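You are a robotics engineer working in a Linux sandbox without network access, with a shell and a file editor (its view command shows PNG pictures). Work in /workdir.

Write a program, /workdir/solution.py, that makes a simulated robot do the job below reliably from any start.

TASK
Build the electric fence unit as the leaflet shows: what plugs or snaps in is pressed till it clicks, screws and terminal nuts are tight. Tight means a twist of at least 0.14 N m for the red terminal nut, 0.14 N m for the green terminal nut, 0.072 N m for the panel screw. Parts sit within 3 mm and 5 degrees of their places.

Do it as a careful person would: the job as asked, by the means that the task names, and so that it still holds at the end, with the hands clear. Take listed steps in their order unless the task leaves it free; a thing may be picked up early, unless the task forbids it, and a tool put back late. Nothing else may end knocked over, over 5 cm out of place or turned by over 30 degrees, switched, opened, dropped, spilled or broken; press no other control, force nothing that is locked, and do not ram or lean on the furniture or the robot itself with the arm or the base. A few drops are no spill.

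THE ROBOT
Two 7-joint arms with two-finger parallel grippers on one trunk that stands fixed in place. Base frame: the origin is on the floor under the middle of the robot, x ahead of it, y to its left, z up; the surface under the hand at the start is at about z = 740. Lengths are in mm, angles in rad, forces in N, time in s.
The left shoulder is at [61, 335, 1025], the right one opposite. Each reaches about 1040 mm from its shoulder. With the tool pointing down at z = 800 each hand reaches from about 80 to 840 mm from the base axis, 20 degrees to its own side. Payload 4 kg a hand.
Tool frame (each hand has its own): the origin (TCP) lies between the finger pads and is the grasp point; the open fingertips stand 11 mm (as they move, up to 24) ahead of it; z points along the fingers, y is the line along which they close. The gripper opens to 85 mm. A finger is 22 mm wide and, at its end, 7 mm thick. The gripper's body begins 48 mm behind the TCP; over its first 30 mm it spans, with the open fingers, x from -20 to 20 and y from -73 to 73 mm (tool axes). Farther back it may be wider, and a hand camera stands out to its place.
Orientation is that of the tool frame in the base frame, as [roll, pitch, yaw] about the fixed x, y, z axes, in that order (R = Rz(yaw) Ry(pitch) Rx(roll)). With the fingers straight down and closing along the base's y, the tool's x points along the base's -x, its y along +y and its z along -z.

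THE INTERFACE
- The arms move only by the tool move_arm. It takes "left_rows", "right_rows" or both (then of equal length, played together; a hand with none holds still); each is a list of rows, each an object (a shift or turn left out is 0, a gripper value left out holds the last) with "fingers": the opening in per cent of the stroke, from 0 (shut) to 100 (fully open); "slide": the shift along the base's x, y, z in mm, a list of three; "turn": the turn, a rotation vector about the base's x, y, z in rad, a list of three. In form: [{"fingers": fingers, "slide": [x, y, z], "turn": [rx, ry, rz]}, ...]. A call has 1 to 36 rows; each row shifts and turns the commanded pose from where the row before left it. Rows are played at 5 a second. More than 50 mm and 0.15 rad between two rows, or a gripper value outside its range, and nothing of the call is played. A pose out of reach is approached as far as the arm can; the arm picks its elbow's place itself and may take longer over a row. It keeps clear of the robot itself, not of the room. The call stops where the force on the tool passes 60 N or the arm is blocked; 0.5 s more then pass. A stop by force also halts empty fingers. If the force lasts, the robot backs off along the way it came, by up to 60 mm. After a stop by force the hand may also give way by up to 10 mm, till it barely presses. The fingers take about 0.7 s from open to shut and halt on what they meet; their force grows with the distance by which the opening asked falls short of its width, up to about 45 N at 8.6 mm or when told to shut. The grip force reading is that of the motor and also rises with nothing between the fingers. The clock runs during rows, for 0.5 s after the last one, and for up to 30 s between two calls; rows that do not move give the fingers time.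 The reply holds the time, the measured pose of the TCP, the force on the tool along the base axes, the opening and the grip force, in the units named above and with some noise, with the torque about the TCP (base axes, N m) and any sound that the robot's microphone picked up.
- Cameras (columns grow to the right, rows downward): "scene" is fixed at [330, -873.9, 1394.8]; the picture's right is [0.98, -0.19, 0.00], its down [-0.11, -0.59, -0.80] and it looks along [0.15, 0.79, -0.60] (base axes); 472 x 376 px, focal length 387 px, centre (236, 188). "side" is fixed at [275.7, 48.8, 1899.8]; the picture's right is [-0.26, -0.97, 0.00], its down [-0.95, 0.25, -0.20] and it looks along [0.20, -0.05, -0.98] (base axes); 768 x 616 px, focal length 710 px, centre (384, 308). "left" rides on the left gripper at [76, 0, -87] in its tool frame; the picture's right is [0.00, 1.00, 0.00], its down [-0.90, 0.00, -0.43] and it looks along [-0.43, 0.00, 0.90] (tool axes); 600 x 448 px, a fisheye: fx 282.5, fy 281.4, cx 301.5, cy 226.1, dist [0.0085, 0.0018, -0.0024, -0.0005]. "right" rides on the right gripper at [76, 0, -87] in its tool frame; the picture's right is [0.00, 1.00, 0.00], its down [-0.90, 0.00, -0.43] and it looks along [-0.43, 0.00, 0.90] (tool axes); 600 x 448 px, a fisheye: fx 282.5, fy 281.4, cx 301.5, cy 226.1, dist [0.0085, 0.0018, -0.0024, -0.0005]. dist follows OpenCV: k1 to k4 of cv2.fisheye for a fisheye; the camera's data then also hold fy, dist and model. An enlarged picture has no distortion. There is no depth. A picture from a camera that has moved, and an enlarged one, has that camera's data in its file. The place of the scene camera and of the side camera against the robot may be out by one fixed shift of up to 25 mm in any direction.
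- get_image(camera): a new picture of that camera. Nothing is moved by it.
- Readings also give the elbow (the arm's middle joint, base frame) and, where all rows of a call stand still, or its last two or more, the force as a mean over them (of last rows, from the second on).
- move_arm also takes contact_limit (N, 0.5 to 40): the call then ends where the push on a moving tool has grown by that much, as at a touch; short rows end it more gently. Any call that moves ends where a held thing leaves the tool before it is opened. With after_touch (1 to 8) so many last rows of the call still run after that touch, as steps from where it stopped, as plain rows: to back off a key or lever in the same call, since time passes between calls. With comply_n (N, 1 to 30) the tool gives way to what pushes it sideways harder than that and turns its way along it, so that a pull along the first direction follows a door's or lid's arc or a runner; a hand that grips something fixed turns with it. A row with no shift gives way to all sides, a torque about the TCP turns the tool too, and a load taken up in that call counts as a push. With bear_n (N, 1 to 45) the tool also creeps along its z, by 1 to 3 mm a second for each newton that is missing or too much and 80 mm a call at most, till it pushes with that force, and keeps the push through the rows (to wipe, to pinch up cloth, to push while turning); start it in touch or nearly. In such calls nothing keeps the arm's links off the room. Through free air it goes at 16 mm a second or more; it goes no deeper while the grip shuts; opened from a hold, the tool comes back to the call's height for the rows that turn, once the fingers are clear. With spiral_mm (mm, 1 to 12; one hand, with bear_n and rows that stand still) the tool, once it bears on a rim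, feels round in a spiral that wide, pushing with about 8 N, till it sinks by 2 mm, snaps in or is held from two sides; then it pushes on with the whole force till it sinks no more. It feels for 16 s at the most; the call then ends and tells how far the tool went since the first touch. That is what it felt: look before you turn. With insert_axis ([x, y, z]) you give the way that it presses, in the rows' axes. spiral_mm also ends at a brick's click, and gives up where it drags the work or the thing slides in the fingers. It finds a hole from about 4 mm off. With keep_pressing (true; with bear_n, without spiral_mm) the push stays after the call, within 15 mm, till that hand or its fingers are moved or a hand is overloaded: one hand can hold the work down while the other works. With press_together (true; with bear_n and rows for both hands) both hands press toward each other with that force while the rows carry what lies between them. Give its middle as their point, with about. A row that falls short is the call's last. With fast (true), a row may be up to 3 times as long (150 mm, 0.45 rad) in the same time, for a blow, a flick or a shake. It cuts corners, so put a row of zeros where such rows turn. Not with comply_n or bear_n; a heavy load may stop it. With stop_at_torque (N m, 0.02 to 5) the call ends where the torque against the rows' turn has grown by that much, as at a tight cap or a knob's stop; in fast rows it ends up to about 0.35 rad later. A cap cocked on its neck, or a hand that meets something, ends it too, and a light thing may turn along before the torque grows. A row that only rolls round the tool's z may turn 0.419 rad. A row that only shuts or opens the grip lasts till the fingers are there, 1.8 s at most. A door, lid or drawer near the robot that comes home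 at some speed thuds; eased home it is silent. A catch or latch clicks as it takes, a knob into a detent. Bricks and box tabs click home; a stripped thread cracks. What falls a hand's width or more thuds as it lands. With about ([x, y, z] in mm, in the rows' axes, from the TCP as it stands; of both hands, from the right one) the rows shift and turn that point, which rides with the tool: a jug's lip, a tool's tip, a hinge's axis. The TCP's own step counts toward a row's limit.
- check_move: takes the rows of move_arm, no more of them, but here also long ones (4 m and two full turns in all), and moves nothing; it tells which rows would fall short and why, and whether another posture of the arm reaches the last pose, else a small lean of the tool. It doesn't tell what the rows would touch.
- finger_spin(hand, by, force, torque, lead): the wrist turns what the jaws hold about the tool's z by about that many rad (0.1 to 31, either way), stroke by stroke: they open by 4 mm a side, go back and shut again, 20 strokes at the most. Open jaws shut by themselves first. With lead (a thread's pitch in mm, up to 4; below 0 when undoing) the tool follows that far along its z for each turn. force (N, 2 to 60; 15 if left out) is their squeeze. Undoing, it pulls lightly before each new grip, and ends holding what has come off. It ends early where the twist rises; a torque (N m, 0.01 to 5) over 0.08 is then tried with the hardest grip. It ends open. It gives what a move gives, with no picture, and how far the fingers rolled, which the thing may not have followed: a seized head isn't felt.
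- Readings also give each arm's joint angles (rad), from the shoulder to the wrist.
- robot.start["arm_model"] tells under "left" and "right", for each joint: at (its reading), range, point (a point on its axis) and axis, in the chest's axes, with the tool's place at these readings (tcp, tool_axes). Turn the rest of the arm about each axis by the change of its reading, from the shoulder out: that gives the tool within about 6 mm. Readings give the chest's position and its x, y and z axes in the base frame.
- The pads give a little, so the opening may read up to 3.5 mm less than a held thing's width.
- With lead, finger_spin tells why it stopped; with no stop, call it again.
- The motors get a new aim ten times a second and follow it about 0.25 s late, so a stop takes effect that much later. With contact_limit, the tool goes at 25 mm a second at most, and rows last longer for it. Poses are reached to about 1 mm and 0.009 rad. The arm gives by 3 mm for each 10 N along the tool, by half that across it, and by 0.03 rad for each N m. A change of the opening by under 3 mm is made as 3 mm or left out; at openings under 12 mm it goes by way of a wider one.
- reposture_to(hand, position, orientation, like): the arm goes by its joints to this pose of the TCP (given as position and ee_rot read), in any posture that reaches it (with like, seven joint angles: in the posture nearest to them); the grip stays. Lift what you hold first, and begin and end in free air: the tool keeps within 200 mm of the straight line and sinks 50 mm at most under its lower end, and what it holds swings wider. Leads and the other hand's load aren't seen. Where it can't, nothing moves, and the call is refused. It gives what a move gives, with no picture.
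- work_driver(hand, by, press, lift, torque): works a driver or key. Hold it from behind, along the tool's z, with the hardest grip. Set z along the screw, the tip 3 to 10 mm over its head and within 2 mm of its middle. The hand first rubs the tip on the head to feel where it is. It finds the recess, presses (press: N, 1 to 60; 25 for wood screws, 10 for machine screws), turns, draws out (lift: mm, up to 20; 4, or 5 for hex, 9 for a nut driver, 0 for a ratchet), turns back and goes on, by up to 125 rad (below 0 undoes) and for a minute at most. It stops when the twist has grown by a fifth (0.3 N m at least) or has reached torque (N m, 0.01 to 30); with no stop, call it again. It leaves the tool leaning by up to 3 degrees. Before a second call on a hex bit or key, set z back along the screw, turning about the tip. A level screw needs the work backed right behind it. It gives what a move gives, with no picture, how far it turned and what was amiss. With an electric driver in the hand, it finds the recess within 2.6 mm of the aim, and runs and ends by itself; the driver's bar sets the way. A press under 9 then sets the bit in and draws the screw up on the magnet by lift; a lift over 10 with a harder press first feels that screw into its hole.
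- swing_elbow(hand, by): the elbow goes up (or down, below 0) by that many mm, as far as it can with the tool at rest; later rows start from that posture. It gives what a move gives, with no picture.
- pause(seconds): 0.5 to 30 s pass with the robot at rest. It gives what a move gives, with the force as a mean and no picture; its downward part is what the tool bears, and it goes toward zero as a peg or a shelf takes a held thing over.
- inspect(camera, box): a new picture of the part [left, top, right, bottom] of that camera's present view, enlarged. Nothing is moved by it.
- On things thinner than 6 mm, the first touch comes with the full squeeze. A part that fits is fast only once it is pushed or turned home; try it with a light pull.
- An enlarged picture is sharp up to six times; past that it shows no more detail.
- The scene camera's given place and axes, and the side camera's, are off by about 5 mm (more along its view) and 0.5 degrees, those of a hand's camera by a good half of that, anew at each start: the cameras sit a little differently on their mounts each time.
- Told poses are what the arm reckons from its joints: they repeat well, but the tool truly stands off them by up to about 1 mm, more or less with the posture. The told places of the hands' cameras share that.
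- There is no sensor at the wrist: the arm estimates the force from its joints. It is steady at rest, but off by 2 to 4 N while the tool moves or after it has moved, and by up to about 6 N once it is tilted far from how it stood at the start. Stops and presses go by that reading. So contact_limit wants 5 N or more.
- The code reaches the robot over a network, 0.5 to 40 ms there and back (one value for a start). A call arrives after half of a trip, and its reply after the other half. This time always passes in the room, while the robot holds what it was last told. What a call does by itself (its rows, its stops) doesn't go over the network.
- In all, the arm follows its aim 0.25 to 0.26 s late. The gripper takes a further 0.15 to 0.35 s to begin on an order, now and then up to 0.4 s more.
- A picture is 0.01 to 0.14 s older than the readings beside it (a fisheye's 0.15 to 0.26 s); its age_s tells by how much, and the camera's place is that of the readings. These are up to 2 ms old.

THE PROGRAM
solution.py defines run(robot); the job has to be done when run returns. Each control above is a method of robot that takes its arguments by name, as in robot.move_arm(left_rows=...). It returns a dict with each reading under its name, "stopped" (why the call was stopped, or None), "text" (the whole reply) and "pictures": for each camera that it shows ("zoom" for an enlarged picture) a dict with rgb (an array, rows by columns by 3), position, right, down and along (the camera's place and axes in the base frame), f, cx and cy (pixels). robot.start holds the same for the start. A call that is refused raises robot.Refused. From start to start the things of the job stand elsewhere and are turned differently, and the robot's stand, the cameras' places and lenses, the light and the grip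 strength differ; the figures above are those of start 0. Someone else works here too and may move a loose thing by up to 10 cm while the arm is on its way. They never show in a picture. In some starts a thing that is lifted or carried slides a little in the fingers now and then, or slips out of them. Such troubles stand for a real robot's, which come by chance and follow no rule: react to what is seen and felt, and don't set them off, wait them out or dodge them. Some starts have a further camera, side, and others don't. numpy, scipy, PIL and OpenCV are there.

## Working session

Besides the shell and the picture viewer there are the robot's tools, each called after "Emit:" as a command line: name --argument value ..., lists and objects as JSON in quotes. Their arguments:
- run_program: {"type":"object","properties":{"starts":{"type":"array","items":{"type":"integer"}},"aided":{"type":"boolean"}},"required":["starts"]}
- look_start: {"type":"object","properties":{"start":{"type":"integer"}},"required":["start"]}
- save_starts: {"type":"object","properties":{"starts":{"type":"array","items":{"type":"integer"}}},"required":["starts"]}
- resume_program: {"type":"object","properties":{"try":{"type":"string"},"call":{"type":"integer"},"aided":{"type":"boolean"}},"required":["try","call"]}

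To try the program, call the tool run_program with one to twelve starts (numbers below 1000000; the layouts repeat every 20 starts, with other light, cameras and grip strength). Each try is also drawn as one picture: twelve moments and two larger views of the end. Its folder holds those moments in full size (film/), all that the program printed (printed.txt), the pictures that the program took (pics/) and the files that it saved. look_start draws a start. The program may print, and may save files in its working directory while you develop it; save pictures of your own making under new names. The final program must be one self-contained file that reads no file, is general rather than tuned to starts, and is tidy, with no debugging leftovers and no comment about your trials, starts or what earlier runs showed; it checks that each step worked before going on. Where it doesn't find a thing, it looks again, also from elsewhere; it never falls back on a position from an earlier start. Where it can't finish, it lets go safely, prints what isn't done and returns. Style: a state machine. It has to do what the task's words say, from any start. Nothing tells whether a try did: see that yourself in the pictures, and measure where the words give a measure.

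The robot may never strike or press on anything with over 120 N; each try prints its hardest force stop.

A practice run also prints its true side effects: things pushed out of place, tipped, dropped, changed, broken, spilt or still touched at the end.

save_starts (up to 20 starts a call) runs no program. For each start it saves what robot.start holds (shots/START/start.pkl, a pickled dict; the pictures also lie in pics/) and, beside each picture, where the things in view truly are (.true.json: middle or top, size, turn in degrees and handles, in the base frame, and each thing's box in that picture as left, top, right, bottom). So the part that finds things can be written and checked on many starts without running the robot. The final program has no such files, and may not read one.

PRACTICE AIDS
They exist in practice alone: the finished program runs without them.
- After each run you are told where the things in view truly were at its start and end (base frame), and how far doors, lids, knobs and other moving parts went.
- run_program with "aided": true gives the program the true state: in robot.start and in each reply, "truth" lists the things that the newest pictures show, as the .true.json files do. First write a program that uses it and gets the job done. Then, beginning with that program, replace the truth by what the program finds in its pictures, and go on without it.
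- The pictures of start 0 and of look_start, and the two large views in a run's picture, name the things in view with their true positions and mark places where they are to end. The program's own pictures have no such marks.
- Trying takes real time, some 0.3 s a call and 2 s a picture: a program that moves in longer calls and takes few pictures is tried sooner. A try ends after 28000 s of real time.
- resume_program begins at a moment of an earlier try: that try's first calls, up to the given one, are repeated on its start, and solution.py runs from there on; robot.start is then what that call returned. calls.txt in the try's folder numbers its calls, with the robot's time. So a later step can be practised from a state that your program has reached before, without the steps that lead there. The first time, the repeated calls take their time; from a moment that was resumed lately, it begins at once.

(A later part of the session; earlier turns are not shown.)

```bash
cd /workdir; for s in 74 104; do echo "=== $s"; grep -v "^      ~" runs/029_start$s/log.txt | grep -v "stock\|  rest \|calibrated\|   holds\|== \(carry\|align\|secure\|release\|take\|insert\|recover\|approach\)\|parent" | cut -c1-150 | sed 's/  */ /g' | head -230; done
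```

```text
=== 74
0 == locate transformer
14 housing (array([691.97, -49.99, 740.95]), 0.4039837860374995) 0.7913446676970634
14 == calibrate transformer
55 == survey transformer
100 == choose transformer [real 305 cpu 39 MB 503]
100 MODE T1
100 == sight board
133 sight [-0.34 0.78 -0.06] -0.0 lean 0 0.64
133 == prepare board
133 SETBACK no hand can take the board to its seat
137 == search board
145 sighting board [509.65 382.5 755.32] 0 0.59 doubt 0.0 
145 sighting board [509.65 382.5 755.33] 0 0.59 doubt 0.0 taken
145 sighting board [509.65 382.5 755.33] 0 0.59 doubt 0.0 taken
145 sighting board [509.65 382.5 755.32] 0 0.59 doubt 0.0 taken
145 == choose board [real 369 cpu 44 MB 503]
145 == sight board
148 sight [-0.01 0.07 -0.17] 0.1 lean 0 0.68
148 == prepare board
148 SETBACK no hand can take the board to its seat
150 == search board
158 sighting board [509.38 382.43 755.37] 0 0.59 doubt 0.0 
158 sighting board [509.38 382.43 755.37] 0 0.59 doubt 0.0 taken
158 sighting board [509.38 382.43 755.36] 0 0.59 doubt 0.0 taken
158 == survey board
199 == choose board [real 538 cpu 54 MB 503]
199 == sight board
211 sight [ 0.15 -0.36 -0.21] -0.1 lean 0 0.62
211 == prepare board
211 plan left via [542. 342.] tilt 0 cost 7.5 grasp 1.2 28 lean [ 5.43 -2.44 0. ] [0. 6. 0.]
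216 hover [ 0.09 0.47 -0.29] 0.1 0.59
239 DROP board [-166.74 417.51 281.01] table
239 SETBACK dropped
242 == search board
242 TRUTH (array([-204.22, 398.99, 15.88]), [485.0, 349.0, 756.0], -73.0, 0)
251 sighting board [484.92 349. 755.59] 0 0.63 doubt 0.0 
251 sighting board [484.91 349. 755.6 ] 0 0.63 doubt 0.0 taken
251 sighting board [484.9 349.02 755.61] 0 0.62 doubt 0.0 taken
251 sighting board [484.91 349. 755.59] 0 0.62 doubt 0.0 taken
251 == choose board [real 608 cpu 56 MB 503]
251 == sight board
253 sight [ 0.25 0.15 -0.14] -0.1 lean 0 0.67
253 == prepare board
253 plan left direct cost 0.9 grasp 0.0 28 lean [-0.01 -0.05 0. ] [0. 0. 0.]
256 hover [ 0.18 -0.23 -0.43] -0.1 0.59
270 in hand [ 0.41 -0.04 -0.34] raw -0.5 [ 0.12 -0.05 0.04] 0.83 0.82
277 touch -0.7 True
278 pressed 0 -0.7 0 [ 0.26 0. -0.71]
282 == verify board
284 verify board [ 0.29 0.06 -0.96] [-0. -0.09 -0.35] 0.83
284 == choose red fuse [real 672 cpu 57 MB 503]
284 == sight red fuse
291 sight [-0.08 -0.11 -0.32] -0.8 lean 0 0.91
291 == prepare red fuse
291 plan right direct cost 2.0 grasp 1.2 19 lean [-0.02 -0.02 0. ] [-0. -0. 0.]
295 hidden 0.41
305 DROP red fuse [-162.76 -201.52 103.08] table
305 SETBACK dropped
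309 == search red fuse
309 TRUTH (array([-127.82, -172.24, 3. ]), [563.0, -222.0, 743.0], -147.0, 90)
318 sighting red fuse [ 556.1 -224.65 741.98] 90 0.72 doubt 0.0 
318 sighting red fuse [ 713.98 -327.18 742.58] 90 0.42 doubt 0.0 taken
318 sighting red fuse [ 721.09 -328.29 742.41] 90 0.42 doubt 0.0 
318 sighting red fuse [ 721.09 -328.29 742.42] 90 0.41 doubt 0.0 
318 sighting red fuse [ 714.81 -321.05 742.59] 90 0.41 doubt 0.0 taken
318 sighting red fuse [ 561.86 -261.5 742.5 ] 90 0.32 doubt 0.0 taken
318 sighting red fuse [ 562.16 -261.54 742.5 ] 90 0.31 doubt 0.0 taken
318 sighting red fuse [ 562.82 -260.2 742.49] 90 0.31 doubt 0.0 taken
318 sighting red fuse [ 561.18 -260.36 742.56] 90 0.3 doubt 0.0 taken
318 sighting red fuse [651.69 -23.23 749.5 ] 90 0.0 doubt 0.0 taken
318 == choose red fuse [real 721 cpu 59 MB 503]
318 == sight red fuse
331 sight [ 0.2 -0.57 0.11] -1.8 lean 90 0.68
331 == prepare red fuse
331 plan right via [ 508.21 -104.21] tilt 123 cost 10.6 grasp 1.8 19.0 lean [-1.62 -0.73 0. ] [-23.47 -23.47 0. ]
346 hover [ 0.46 0.09 -0.84] 1.5 0.68
359 in hand [-2.68 -0.51 0.07] raw 0.2 [-1.04 0.48 0.28] 0.51 0.47
364 touch -3.1 True
366 == sight red fuse
380 sight [-13.97 16.39 -19.12] 178.6 lean 91 0.94
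380 == prepare red fuse
380 plan right via [508.21 -91.79] tilt 123 cost 5.6 grasp 1.8 19.0 lean [-0.01 0.97 0. ] [ 23.47 -23.47 0. ]
392 hover [-0.26 0.56 0.05] -0.3 0.96
403 in hand [ 0.01 -0.46 -0.28] raw -1.8 [-1.3 1.05 -0.39] 0.95 0.95
410 touch -2.1 True
413 == sight red fuse
415 sight [0.63 2.61 0.04] 0.9 lean 123 0.04
415 SETBACK the red fuse is not where it was thought to be
418 == search red fuse
425 sighting red fuse [508.98 -88.6 742.44] 90 0.85 doubt 0.0 
425 sighting red fuse [ 559.53 -263.45 742.51] 90 0.33 doubt 0.0 taken
425 sighting red fuse [ 563.86 -268.1 742.52] 90 0.24 doubt 0.0 taken
425 sighting red fuse [ 560.28 -271.74 742.5 ] 90 0.21 doubt 0.0 taken
425 sighting red fuse [654.53 -38.67 750.5 ] 180 0.0 doubt 0.0 taken
425 sighting red fuse [651.47 -33. 759.5 ] 0 0.0 doubt 0.0 
425 == survey red fuse
464 == choose red fuse [real 967 cpu 91 MB 503]
464 == sight red fuse
490 sight [ 0.53 -0.42 -0.63] 0.1 lean 90 0.93
490 == prepare red fuse
490 plan right via [508.21 -91.79] tilt 123 cost 5.3 grasp 1.8 19.0 lean [0.16 0.13 0. ] [ 23.47 -23.47 0. ]
506 hover [ 0.17 -0.05 -0.42] -0.2 0.97
517 in hand [ 0.08 0.35 -0.16] raw -1.3 [-0.82 0.88 -0.3 ] 0.95 0.96
521 touch -2.7 True
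524 == sight red fuse
537 sight [ 3.51 4.73 -19.12] 0.8 lean 90 0.95
537 == prepare red fuse
537 plan right via [508.21 -91.79] tilt 123 cost 5.3 grasp 1.8 19.0 lean [ 0.6 -0.01 0. ] [ 23.47 -23.47 0. ]
553 hover [ 0.25 0.21 -0.2 ] -0.3 0.97
565 in hand [ 0.06 0.48 -0.16] raw -1.2 [-0.87 1.11 -0.45] 0.96 0.96
572 touch -3.1 True
574 == sight red fuse
588 sight [-12.32 -13.95 -18.36] -175.1 lean 91 0.69
588 == prepare red fuse
588 plan right via [ 508.21 -104.21] tilt 123 cost 5.6 grasp 1.8 19.0 lean [-1.35 0.44 0. ] [-23.47 -23.47 0. ]
601 hover [ 0.14 0.61 -0.48] -0.0 0.65
612 in hand [-1.39 -0.33 -0.45] raw -0.1 [ 0.44 -0.69 -0.55] 0.52 0.48
616 touch -2.4 True
618 == sight red fuse
633 sight [ -2.89 4. -18.51] 1.9 lean 93 0.68
633 == prepare red fuse
633 plan right via [508.21 -91.79] tilt 123 cost 8.7 grasp 4.8 19.0 lean [-2.01 -2.19 0. ] [ 23.47 -23.47 0. ]
649 hover [-0.02 0.31 -1.08] 0.0 0.76
660 in hand [0.02 1.71 7.01] raw 7.6 [ 0.14 -3.54 -0.39] 0.47 0.49
666 touch 0.2 False
669 == sight red fuse
682 sight [ 3.03 0.09 -19.34] -2.5 lean 90 0.72
682 == prepare red fuse
682 plan right via [508.21 -91.79] tilt 123 cost 5.3 grasp 1.8 19.0 lean [0.25 0.34 0. ] [ 23.47 -23.47 0. ]
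697 hover [ 0.07 0.41 -0.3 ] -0.3 0.73
707 in hand [ 0.45 -0.16 -3.73] raw -4.1 [ 0.5 -1.13 0.83] 0.39 0.46
713 touch -3.7 True
715 == sight red fuse
729 sight [ -2.58 0.56 -19.11] -1.8 lean 90 0.69
729 == prepare red fuse
729 plan right via [508.21 -91.79] tilt 123 cost 5.4 grasp 1.8 19.0 lean [0.64 0.58 0. ] [ 23.47 -23.47 0. ]
743 hover [-0.15 0.4 -0.27] -0.4 0.74
753 in hand [ 0.73 -0.21 4.15] raw 4.3 [ 4.6 -4.51 -0.24] 0.34 0.45
760 touch -2.4 True
762 == sight red fuse
775 sight [ 1.68 1.78 -19.33] -0.1 lean 90 0.69
775 == prepare red fuse
775 == stop red fuse
775 SKIPPED red fuse
775 == choose relay [real 1318 cpu 170 MB 503]
775 == sight relay
786 sight [-0.02 -0.15 0.39] -0.2 lean 0 0.91
786 == orient relay
790 blade -12.9
790 == prepare relay
790 plan right direct cost 1.0 grasp 0.0 22 lean [-0.07 -0.06 0. ] [-0. -0. 0.]
793 hover [ 0.08 0.31 -0.1 ] -0.0 0.99
806 DROP relay [ -68.4 -317.97 112.05] table
806 SETBACK dropped
810 == search relay
810 TRUTH (array([ -76.14, -308.36, 12. ]), [615.0, -358.0, 752.0], -147.0, 36)
817 sighting relay [ 614.01 -356.63 750.92] 90 0.63 doubt 0.0 
817 sighting relay [ 612.93 -355.05 751.05] 90 0.59 doubt 0.0 taken
817 sighting relay [ 612.88 -355.09 751.01] 90 0.59 doubt 0.0 taken
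817 sighting relay [ 610. -350.42 750.92] 90 0.59 doubt 0.0 taken
817 sighting relay [ 610.02 -350.45 750.93] 90 0.58 doubt 0.0 taken
817 sighting relay [ 513.91 -295.15 751.04] 90 0.34 doubt 0.0 taken
817 sighting relay [ 506.68 -309.37 751.03] 90 0.29 doubt 0.0 taken
817 sighting relay [ 506.7 -308.85 751.02] 90 0.29 doubt 0.0 taken
817 sighting relay [ 508.09 -368.35 751. ] 90 0.26 doubt 0.0 taken
817 sighting relay [ 527.28 -408.01 751.03] 90 0.26 doubt 0.0 taken
817 sighting relay [ 507.2 -311.88 750.99] 90 0.24 doubt 0.0 taken
817 sighting relay [ 528.79 -405.49 750.96] 90 0.22 doubt 0.0 taken
817 sighting relay [ 503.28 -317.55 750.98] 90 0.21 doubt 0.0 taken
817 sighting relay [ 605.7 -227.84 750.98] 90 0.21 doubt 0.0 taken
817 sighting relay [ 606.59 -228. 751.1 ] 90 0.2 doubt 0.0 taken
817 sighting relay [ 609.95 -231.75 751.08] 90 0.18 doubt 0.0 taken
817 sighting relay [ 615.76 -232.55 750.89] 90 0.17 doubt 0.0 taken
817 sighting relay [ 529.3 -396.42 750.96] 90 0.16 doubt 0.0 taken
817 == choose relay [real 1373 cpu 173 MB 503]
817 == sight relay
831 sight [-18.67 28.23 0.14] 179.6 lean 89 0.49
831 == prepare relay
831 plan right via [ 602. -478.] tilt 0 cost 14.4 grasp 1.5 22.0 lean [28.44 18.33 0. ] [-38.89 -38.89 0. ]
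844 hover [ 1.08 -2.34 0.36] 1.8 0.62
856 in hand [ -0.57 0.59 -11.88] raw -12.1 [-16.9 -16.64 0.15] 0.35 0.95
863 touch -3.9 True
865 == sight relay
867 sight [-0.53 -0.93 0. ] -9.7 lean 0 0.0
867 SETBACK the relay is not where it was thought to be
870 == search relay
877 sighting relay [ 644.02 -518.29 750.35] 90 0.74 doubt 0.0 
877 sighting relay [ 527.26 -224.6 751. ] 90 0.4 doubt 0.0 taken
877 sighting relay [ 507.51 -301.61 751.05] 90 0.32 doubt 0.0 taken
877 sighting relay [ 509.32 -306.75 750.98] 90 0.32 doubt 0.0 taken
877 sighting relay [ 506.2 -364.2 750.98] 90 0.29 doubt 0.0 taken
877 sighting relay [ 606.71 -224.21 750.98] 90 0.29 doubt 0.0 taken
877 sighting relay [ 496.52 -404.7 754.45] 180 0.26 doubt 0.0 taken
877 sighting relay [ 510.26 -307.35 751.06] 90 0.25 doubt 0.0 taken
877 sighting relay [ 527.99 -407.7 751.05] 90 0.19 doubt 0.0 taken
877 sighting relay [ 524.38 -404.81 750.99] 90 0.18 doubt 0.0 taken
877 sighting relay [ 584.89 -647.84 751.13] 90 0.1 doubt 0.2 
877 sighting relay [ 585.86 -642.55 751.1 ] 90 0.06 doubt 0.2 
877 == survey relay
919 == choose relay [real 1562 cpu 192 MB 503]
919 == sight relay
944 sight [-25.8 24.7 -0.02] -91.3 lean 90 0.73
944 == prepare relay
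944 plan right via [ 616.5 -438. ] tilt 90 cost 2.0 grasp 1.0 22.0 lean [-0.49 0.74 0. ] [0. 0. 0.]
960 hover [-0.44 0.15 -0.28] 0.0 0.84
977 in hand [0.37 0.26 0.12] raw 0.7 [-0.56 -2.05 -0.75] 0.86 0.85
983 touch -0.6 False
985 == sight relay
998 sight [ 0.35 0.69 -0.95] -0.4 lean 90 0.79
998 == prepare relay
998 plan right via [ 602. -438.] tilt 0 cost 13.7 grasp 1.7 22 lean [ 0.23 -49.81 0. ] [-40. 0. 0.]
1009 hover [ 0.77 -0.94 0.81] 0.5 0.84
1023 in hand [-0.28 0.49 -0.08] raw 0.2 [ 1.01 -0.12 0.56] 0.89 0.9
1030 touch -1.0 True
1032 == sight relay
1048 sight [ 0.56 0.81 -0.55] -89.6 lean 0 0.88
1048 == orient relay
1054 blade -15.4
1054 == prepare relay
1054 plan right direct cost 1.0 grasp 0.0 22 lean [0.18 0.17 0. ] [-0. -0. 0.]
1058 hover [ 0.07 -0.26 -0.19] -0.4 0.99
1076 in hand [-0.2 0.01 0.16] raw 0.7 [-0.06 -0.36 0.43] 0.9 0.93
1083 touch 6.6 False
1085 pressed 0 0.1 1 [0.27 1.14 0.13]
1088 == verify relay
1090 verify relay [-0.13 0.33 0. ] [-0.22 0.32 -0.36] 0.87
1090 == choose yellow fuse [real 1772 cpu 213 MB 503]
1090 == sight yellow fuse
1094 sight [0.28 0.42 0.49] -1.7 lean 0 0.93
1094 == prepare yellow fuse
=== 104
0 == locate transformer
14 housing (array([587.77, 95.63, 741.66]), -0.006646370721978514) 0.7414965986394558
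14 == calibrate transformer
52 == survey transformer
96 == choose transformer [real 293 cpu 40 MB 501]
96 MODE T1
96 == sight transformer
127 sight [-0.27 0.2 -0.45] -0.4 lean 0 0.94
127 == prepare transformer
127 plan right direct cost 2.7 grasp 0.0 44 lean [ 0.14 -0.04 0. ] [-0. 0. 0.]
130 hover [0.12 0.22 0.64] 0.2 0.96
142 DROP transformer [ 110.71 -269.71 74.36] table
142 SETBACK dropped
146 == search transformer
146 TRUTH (array([ 117.01, -273.02, 25.99]), [707.0, -173.0, 766.0], 10.0, 0)
152 sighting transformer [ 706.79 -172.79 766.99] 0 0.82 doubt 0.0 
152 == choose transformer [real 367 cpu 43 MB 501]
152 == sight transformer
165 sight [-0.25 0.29 0.17] -0.1 lean 0 0.83
165 == prepare transformer
165 plan right direct cost 2.8 grasp 0.0 44 lean [0.28 0.02 0. ] [-0. 0. 0.]
176 hover [ 0.06 -0.12 -0.96] 0.0 0.97
188 in hand [-0.28 0.03 -0.76] raw -1.3 [ 0.24 -0.24 -0.01] 0.98 0.98
197 touch -0.4 True
199 pressed 0 -0.5 0 [ 0.48 0.27 -0.54]
203 == verify transformer
204 verify transformer [0.66 0.3 0. ] [-0.01 0.05 -0.02] 0.93
204 == choose capacitor [real 454 cpu 51 MB 501]
204 == sight capacitor
207 sight [ 0.18 0.39 -0.11] -0.0 lean 0 0.95
207 == prepare capacitor
207 plan right direct cost 2.6 grasp 0.8 30 lean [ 2.83 -5.34 0. ] [ 6. -0.01 0. ]
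210 hover [-0.12 -0.15 -0.02] 0.2 0.95
222 DROP capacitor [ 12.62 -204.44 91.55] table
222 SETBACK dropped
226 == search capacitor
226 TRUTH (array([ 13.46, -199.61, 24. ]), [603.0, -99.0, 764.0], 20.0, 0)
233 sighting capacitor [603.18 -98.82 764.83] 0 0.81 doubt 0.0 
233 == choose capacitor [real 504 cpu 53 MB 501]
233 == sight capacitor
245 sight [-0.13 0.06 -0.37] 0.1 lean 0 0.84
245 == prepare capacitor
258 plan left direct cost 2.1 grasp 0.8 30 lean [-0. -0.08 0. ] [ 0. -0. 0.]
263 hover [ 1.24 0.46 -0.27] -0.0 0.92
278 in hand [-0.16 0.64 -0.13] raw -0.3 [-0.11 -0.13 -0.24] 0.96 0.96
288 touch -0.7 True
290 pressed 0 -0.7 0 [ 0.64 -0.6 -0.73]
294 == verify capacitor
295 verify capacitor [ 0.65 -1.44 0.77] [-0.3 0.04 -0.04] 0.93
295 == choose battery [real 606 cpu 62 MB 501]
295 == sight battery
299 sight [ 0.44 -0.27 -0.57] -0.3 lean 0 0.84
299 == prepare battery
299 plan left direct cost 0.6 grasp 0.0 38 lean [-0.01 0.34 0. ] [ 0. -0. 0.]
303 hover [-0.22 0.22 0.02] 0.4 0.88
316 DROP battery [-174.86 285.93 120.14] table
316 SETBACK dropped
320 == search battery
320 TRUTH (array([-175.92, 286.65, 27. ]), [415.0, 387.0, 767.0], 109.0, 0)
328 sighting battery [415.6 386.61 766.23] 179 0.86 doubt 0.0 
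328 == choose battery [real 651 cpu 64 MB 501]
328 == sight battery
340 sight [ -0.99 0.45 -54.8 ] -124.3 lean 0 0.75
340 == prepare battery
340 plan left direct cost 0.6 grasp 0.0 38 lean [ 0.05 -0.35 0. ] [ 0. -0. 0.]
352 hover [ 0.31 0.14 -0.82] 0.2 0.92
366 in hand [ 0.27 -0.22 -0.45] raw -0.6 [ 0.08 0.23 -0.01] 0.86 0.85
374 touch -1.3 True
376 pressed 0 -1.4 0 [-0.3 -0.1 -1.44]
379 == verify battery
381 verify battery [-0.49 -0.1 -0.47] [-0.18 0.04 -0.02] 0.94
381 == choose board [real 738 cpu 71 MB 501]
381 == sight board
385 sight [ 0.56 -0.54 0.81] -0.0 lean 0 0.64
385 == prepare board
385 plan left direct cost 2.0 grasp 0.0 28 lean [ 0.04 -0.03 0. ] [ 0. -0. 0.]
390 hover [-0.77 -0.01 0.08] 0.1 0.63
402 DROP board [-178.15 389.5 106.4 ] table
402 SETBACK dropped
406 == search board
406 TRUTH (array([-183.56, 397.43, 16. ]), [408.0, 498.0, 756.0], -80.0, 0)
414 == survey board
452 sighting board [409.1 498.22 755. ] 0 0.61 doubt 0.0 
452 sighting board [409.1 498.22 755. ] 0 0.61 doubt 0.0 taken
452 == choose board [real 878 cpu 83 MB 501]
452 == sight board
466 sight [-0.45 0.54 0.44] 0.0 lean 0 0.61
466 == prepare board
466 plan left direct cost 0.5 grasp 0.0 28 lean [0.01 0.05 0. ] [ 0. -0. 0.]
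470 hover [-0.19 -0.55 -0.24] -0.1 0.56
484 in hand [ 0.46 -0.05 -0.41] raw -0.7 [ 0.06 0. -0.14] 0.83 0.83
491 touch -0.4 True
493 pressed 0 -0.5 0 [ 0.26 -0.55 -0.51]
496 == verify board
498 verify board [ 0.28 -0.64 -0.85] [-0.02 -0.07 -0.09] 0.84
498 == choose yellow fuse [real 918 cpu 84 MB 501]
498 == sight yellow fuse
506 sight [-0.03 -0.34 -0.42] -0.2 lean 0 0.95
506 == prepare yellow fuse
506 plan right direct cost 0.6 grasp 0.0 19 lean [0.14 0.06 0. ] [-0. 0. 0.]
509 hidden 0.41
520 DROP yellow fuse [-107.64 -136.53 103.53] table
520 SETBACK dropped
524 == search yellow fuse
524 TRUTH (array([-121.66, -145.29, 3. ]), [469.0, -45.0, 743.0], -89.0, 90)
531 sighting yellow fuse [469.28 -45.65 742.29] 90 0.7 doubt 0.0 
531 sighting yellow fuse [469.36 -52.6 742.28] 90 0.55 doubt 0.0 taken
531 sighting yellow fuse [ 464.39 -324.88 749.5 ] 90 0.47 doubt 0.0 taken
531 sighting yellow fuse [ 467.59 -319.34 749.87] 70 0.38 doubt 0.0 taken
531 sighting yellow fuse [ 467.5 -324.19 749.48] 90 0.32 doubt 0.0 taken
531 sighting yellow fuse [ 413.06 -158. 749.8 ] 70 0.13 doubt 0.0 taken
531 sighting yellow fuse [ 433.41 -264.99 749.89] 70 0.1 doubt 0.0 taken
531 sighting yellow fuse [406.97 -84.19 750.46] 180 0.08 doubt 0.0 taken
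531 sighting yellow fuse [408.16 103.2 742.51] 90 0.07 doubt 0.2 
531 sighting yellow fuse [404.78 102.83 742.62] 90 0.03 doubt 0.2 
531 sighting yellow fuse [548.44 96.82 742.5 ] 90 0.0 doubt 0.0 taken
531 sighting yellow fuse [559.22 94.85 750.5 ] 180 0.0 doubt 0.0 taken
531 sighting yellow fuse [547.41 105.18 750.5 ] 180 0.0 doubt 0.0 taken
531 sighting yellow fuse [ 380.96 -368.76 749.85] 70 0.0 doubt 0.0 
531 sighting yellow fuse [406.89 181.92 749.91] 70 -0.01 doubt 0.2 
531 == choose yellow fuse [real 953 cpu 87 MB 501]
531 == sight yellow fuse
545 sight [ 0.36 0.36 -0.39] -0.5 lean 89 0.9
545 == prepare yellow fuse
558 plan left via [469.42 449.42] tilt 90 cost 2.5 grasp 1.8 19.0 lean [-0.76 0.14 0. ] [-0. 0. 0.]
562 hover [ 0.2 0.4 -0.38] -0.1 0.94
580 in hand [ 0.48 -0.18 -0.36] raw -1.6 [ 0.01 -0.07 -0.39] 0.92 0.66
584 touch -0.6 False
587 == sight yellow fuse
599 sight [-0.33 -1.51 -0.41] 0.3 lean 90 0.83
599 == prepare yellow fuse
608 plan right direct cost 25.3 grasp 4.8 19.0 lean [ 46.25 -45.7 0. ] [25. -0.04 0. ]
619 hover [0.93 0.97 0.23] -0.2 0.96
636 in hand [ 0.3 0.09 -0.28] raw -0.7 [-1.76 -0.03 0.11] 1.0 1.0
642 touch 6.7 False
643 pressed 0 -0.6 1 [ 0.99 0.3 -0.56]
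646 == verify yellow fuse
648 verify yellow fuse [ 0.47 -0.41 0. ] [ 0.22 -0.27 0.23] 0.87
648 == choose relay [real 1070 cpu 103 MB 501]
648 == sight relay
652 sight [-0.06 0.18 -0.26] -0.3 lean 0 0.93
652 == orient relay
656 blade -18.9
656 == prepare relay
656 plan right direct cost 1.0 grasp 0.0 22 lean [-0.06 0.04 0. ] [-0. -0. 0.]
659 hover [-0.04 0.13 -0.61] -0.1 0.99
671 DROP relay [-147.08 -258.44 109.04] table
671 SETBACK dropped
675 == search relay
675 TRUTH (array([ -90.67, -261.94, 14. ]), [500.0, -161.0, 754.0], 97.0, 180)
682 sighting relay [ 499.82 -161.43 754.58] 180 0.73 doubt 0.0 
682 sighting relay [405.08 95.2 750.99] 90 0.31 doubt 0.2 
682 sighting relay [ 402.52 -213.83 750.96] 90 0.29 doubt 0.0 taken
682 sighting relay [ 427.92 -243.38 751.04] 90 0.22 doubt 0.0 taken
682 sighting relay [ 429.66 -247.12 751.03] 90 0.15 doubt 0.0 taken
682 == choose relay [real 1105 cpu 105 MB 501]
682 == sight relay
696 sight [ 0.14 0.19 -0.7 ] 110.8 lean 180 0.78
696 == prepare relay
696 plan right via [453.42 433.42] tilt 123 cost 17.4 grasp 2.6 22.0 lean [-0.09 -0.09 0. ] [ 40.17 -40.17 0. ]
720 hover [-0.01 0.03 -0.55] 156.8 0.93
736 in hand [ 0.48 0.24 -0.22] raw -1.5 [ 0.93 -0.74 -0.13] 0.78 0.78
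742 touch -3.0 True
745 == sight relay
754 sight [-3.1 -3.22 0.09] -11.6 lean 123 0.15
754 SETBACK the relay is not where it was thought to be
757 == search relay
763 sighting relay [453.39 426.84 750.32] 90 0.72 doubt 0.0 
763 sighting relay [403.49 175.15 750.99] 90 0.07 doubt 0.2 
763 == survey relay
801 == choose relay [real 1314 cpu 138 MB 501]
801 == sight relay
825 sight [ 0.21 0.79 -0.02] -0.4 lean 90 0.66
825 == prepare relay
825 plan left via [462. 322.] tilt 0 cost 19.6 grasp 2.6 22.0 lean [-32.04 -31.8 0. ] [-45. 0. 0.]
838 hover [ 0.45 -0.64 0.28] 0.5 0.85
844 SETBACK the fingers shut to 29.2 mm on the relay
847 == search relay
854 sighting relay [425.05 412.38 750.63] 90 0.79 doubt 0.0 
854 sighting relay [404.06 176.16 751.01] 90 0.05 doubt 0.2 
854 sighting relay [404.03 171.72 754.55] 180 0.0 doubt 0.2 
854 == choose relay [real 1382 cpu 147 MB 501]
854 == sight relay
867 sight [-0.35 0.11 -0.71] -1.5 lean 89 0.73
867 == prepare relay
877 plan right via [ 452.25 -607.75] tilt 90 cost 10.1 grasp 1.5 22.0 lean [35.62 -1.74 0. ] [-24.75 24.75 0. ]
883 hover [1.21 0.85 1.11] 1.4 0.96
905 SETBACK the hand was stopped over the relay's seat: stopped in row 20 (right hand): the force on the tool changed by as much as was asked; the com
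906 == put_back relay
928 == sight relay
947 sight [0.55 0.06 0.77] 178.7 lean 91 0.78
947 == prepare relay
947 plan left via [462. 322.] tilt 0 cost 19.2 grasp 1.5 22.0 lean [-46.22 1.45 0. ] [ 31.82 -31.82 0. ]
961 hover [-0.05 -0.8 0.91] 0.5 0.91
975 in hand [ 0.12 -0.4 0.16] raw 0.3 [ 0.49 -0.41 0.22] 0.98 0.97
981 touch -1.2 True
983 == sight relay
999 sight [ 0.39 -0.57 -0.87] -0.9 lean 0 0.83
999 == orient relay
1010 blade 17.3
1010 == prepare relay
1010 plan left direct cost 0.3 grasp 0.0 22 lean [-0.07 0.37 0. ] [0. 0. 0.]
1015 hover [0.32 0.35 0.37] 0.3 0.99
1033 in hand [-0.44 0.36 -0.12] raw -0.9 [-0.73 0.73 -0.62] 0.97 0.88
1040 touch 6.2 False
1041 pressed 0 0.0 1 [-0.03 -0.3 0. ]
1045 == verify relay
1047 verify relay [0.1 0.06 0. ] [ 0.61 -0.18 0.22] 0.92
1047 == choose red fuse [real 1637 cpu 170 MB 501]
1047 == sight red fuse
1055 sight [-0.22 -0.17 -0.32] -1.6 lean 0 0.86
1055 == prepare red fuse
1055 plan right direct cost 2.2 grasp 0.0 19 lean [0.06 0.04 0. ] [-0. 0. 0.]
1058 hidden 0.41
1070 DROP red fuse [-147.71 -178.86 103.09] table
1070 SETBACK dropped
1074 == search red fuse
1074 TRUTH (array([ -94. , -177.87, 9. ]), [496.0, -77.0, 749.0], -79.0, 90)
1081 sighting red fuse [495.79 -77.02 749.03] 90 0.79 doubt 0.0 
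1081 sighting red fuse [ 575.39 -313.37 742.53] 90 0.37 doubt 0.0 
1081 sighting red fuse [ 574.67 -300.43 742.48] 90 0.35 doubt 0.0 taken
1081 sighting red fuse [ 593.81 -167.43 742.67] 90 0.32 doubt 0.0 taken
1081 sighting red fuse [ 530.97 -209.33 742.62] 90 0.24 doubt 0.0 taken
1081 sighting red fuse [ 599.46 -177.19 742.57] 90 0.23 doubt 0.0 taken
1081 sighting red fuse [ 529.55 -191.7 742.46] 90 0.22 doubt 0.0 taken
1081 sighting red fuse [552.8 123.97 750.5 ] 180 0.0 doubt 0.0 taken
1081 == choose red fuse [real 1680 cpu 171 MB 501]
1081 == sight red fuse
1094 sight [ 0.53 -0. -0.06] -1.8 lean 90 0.83
1094 == prepare red fuse
```

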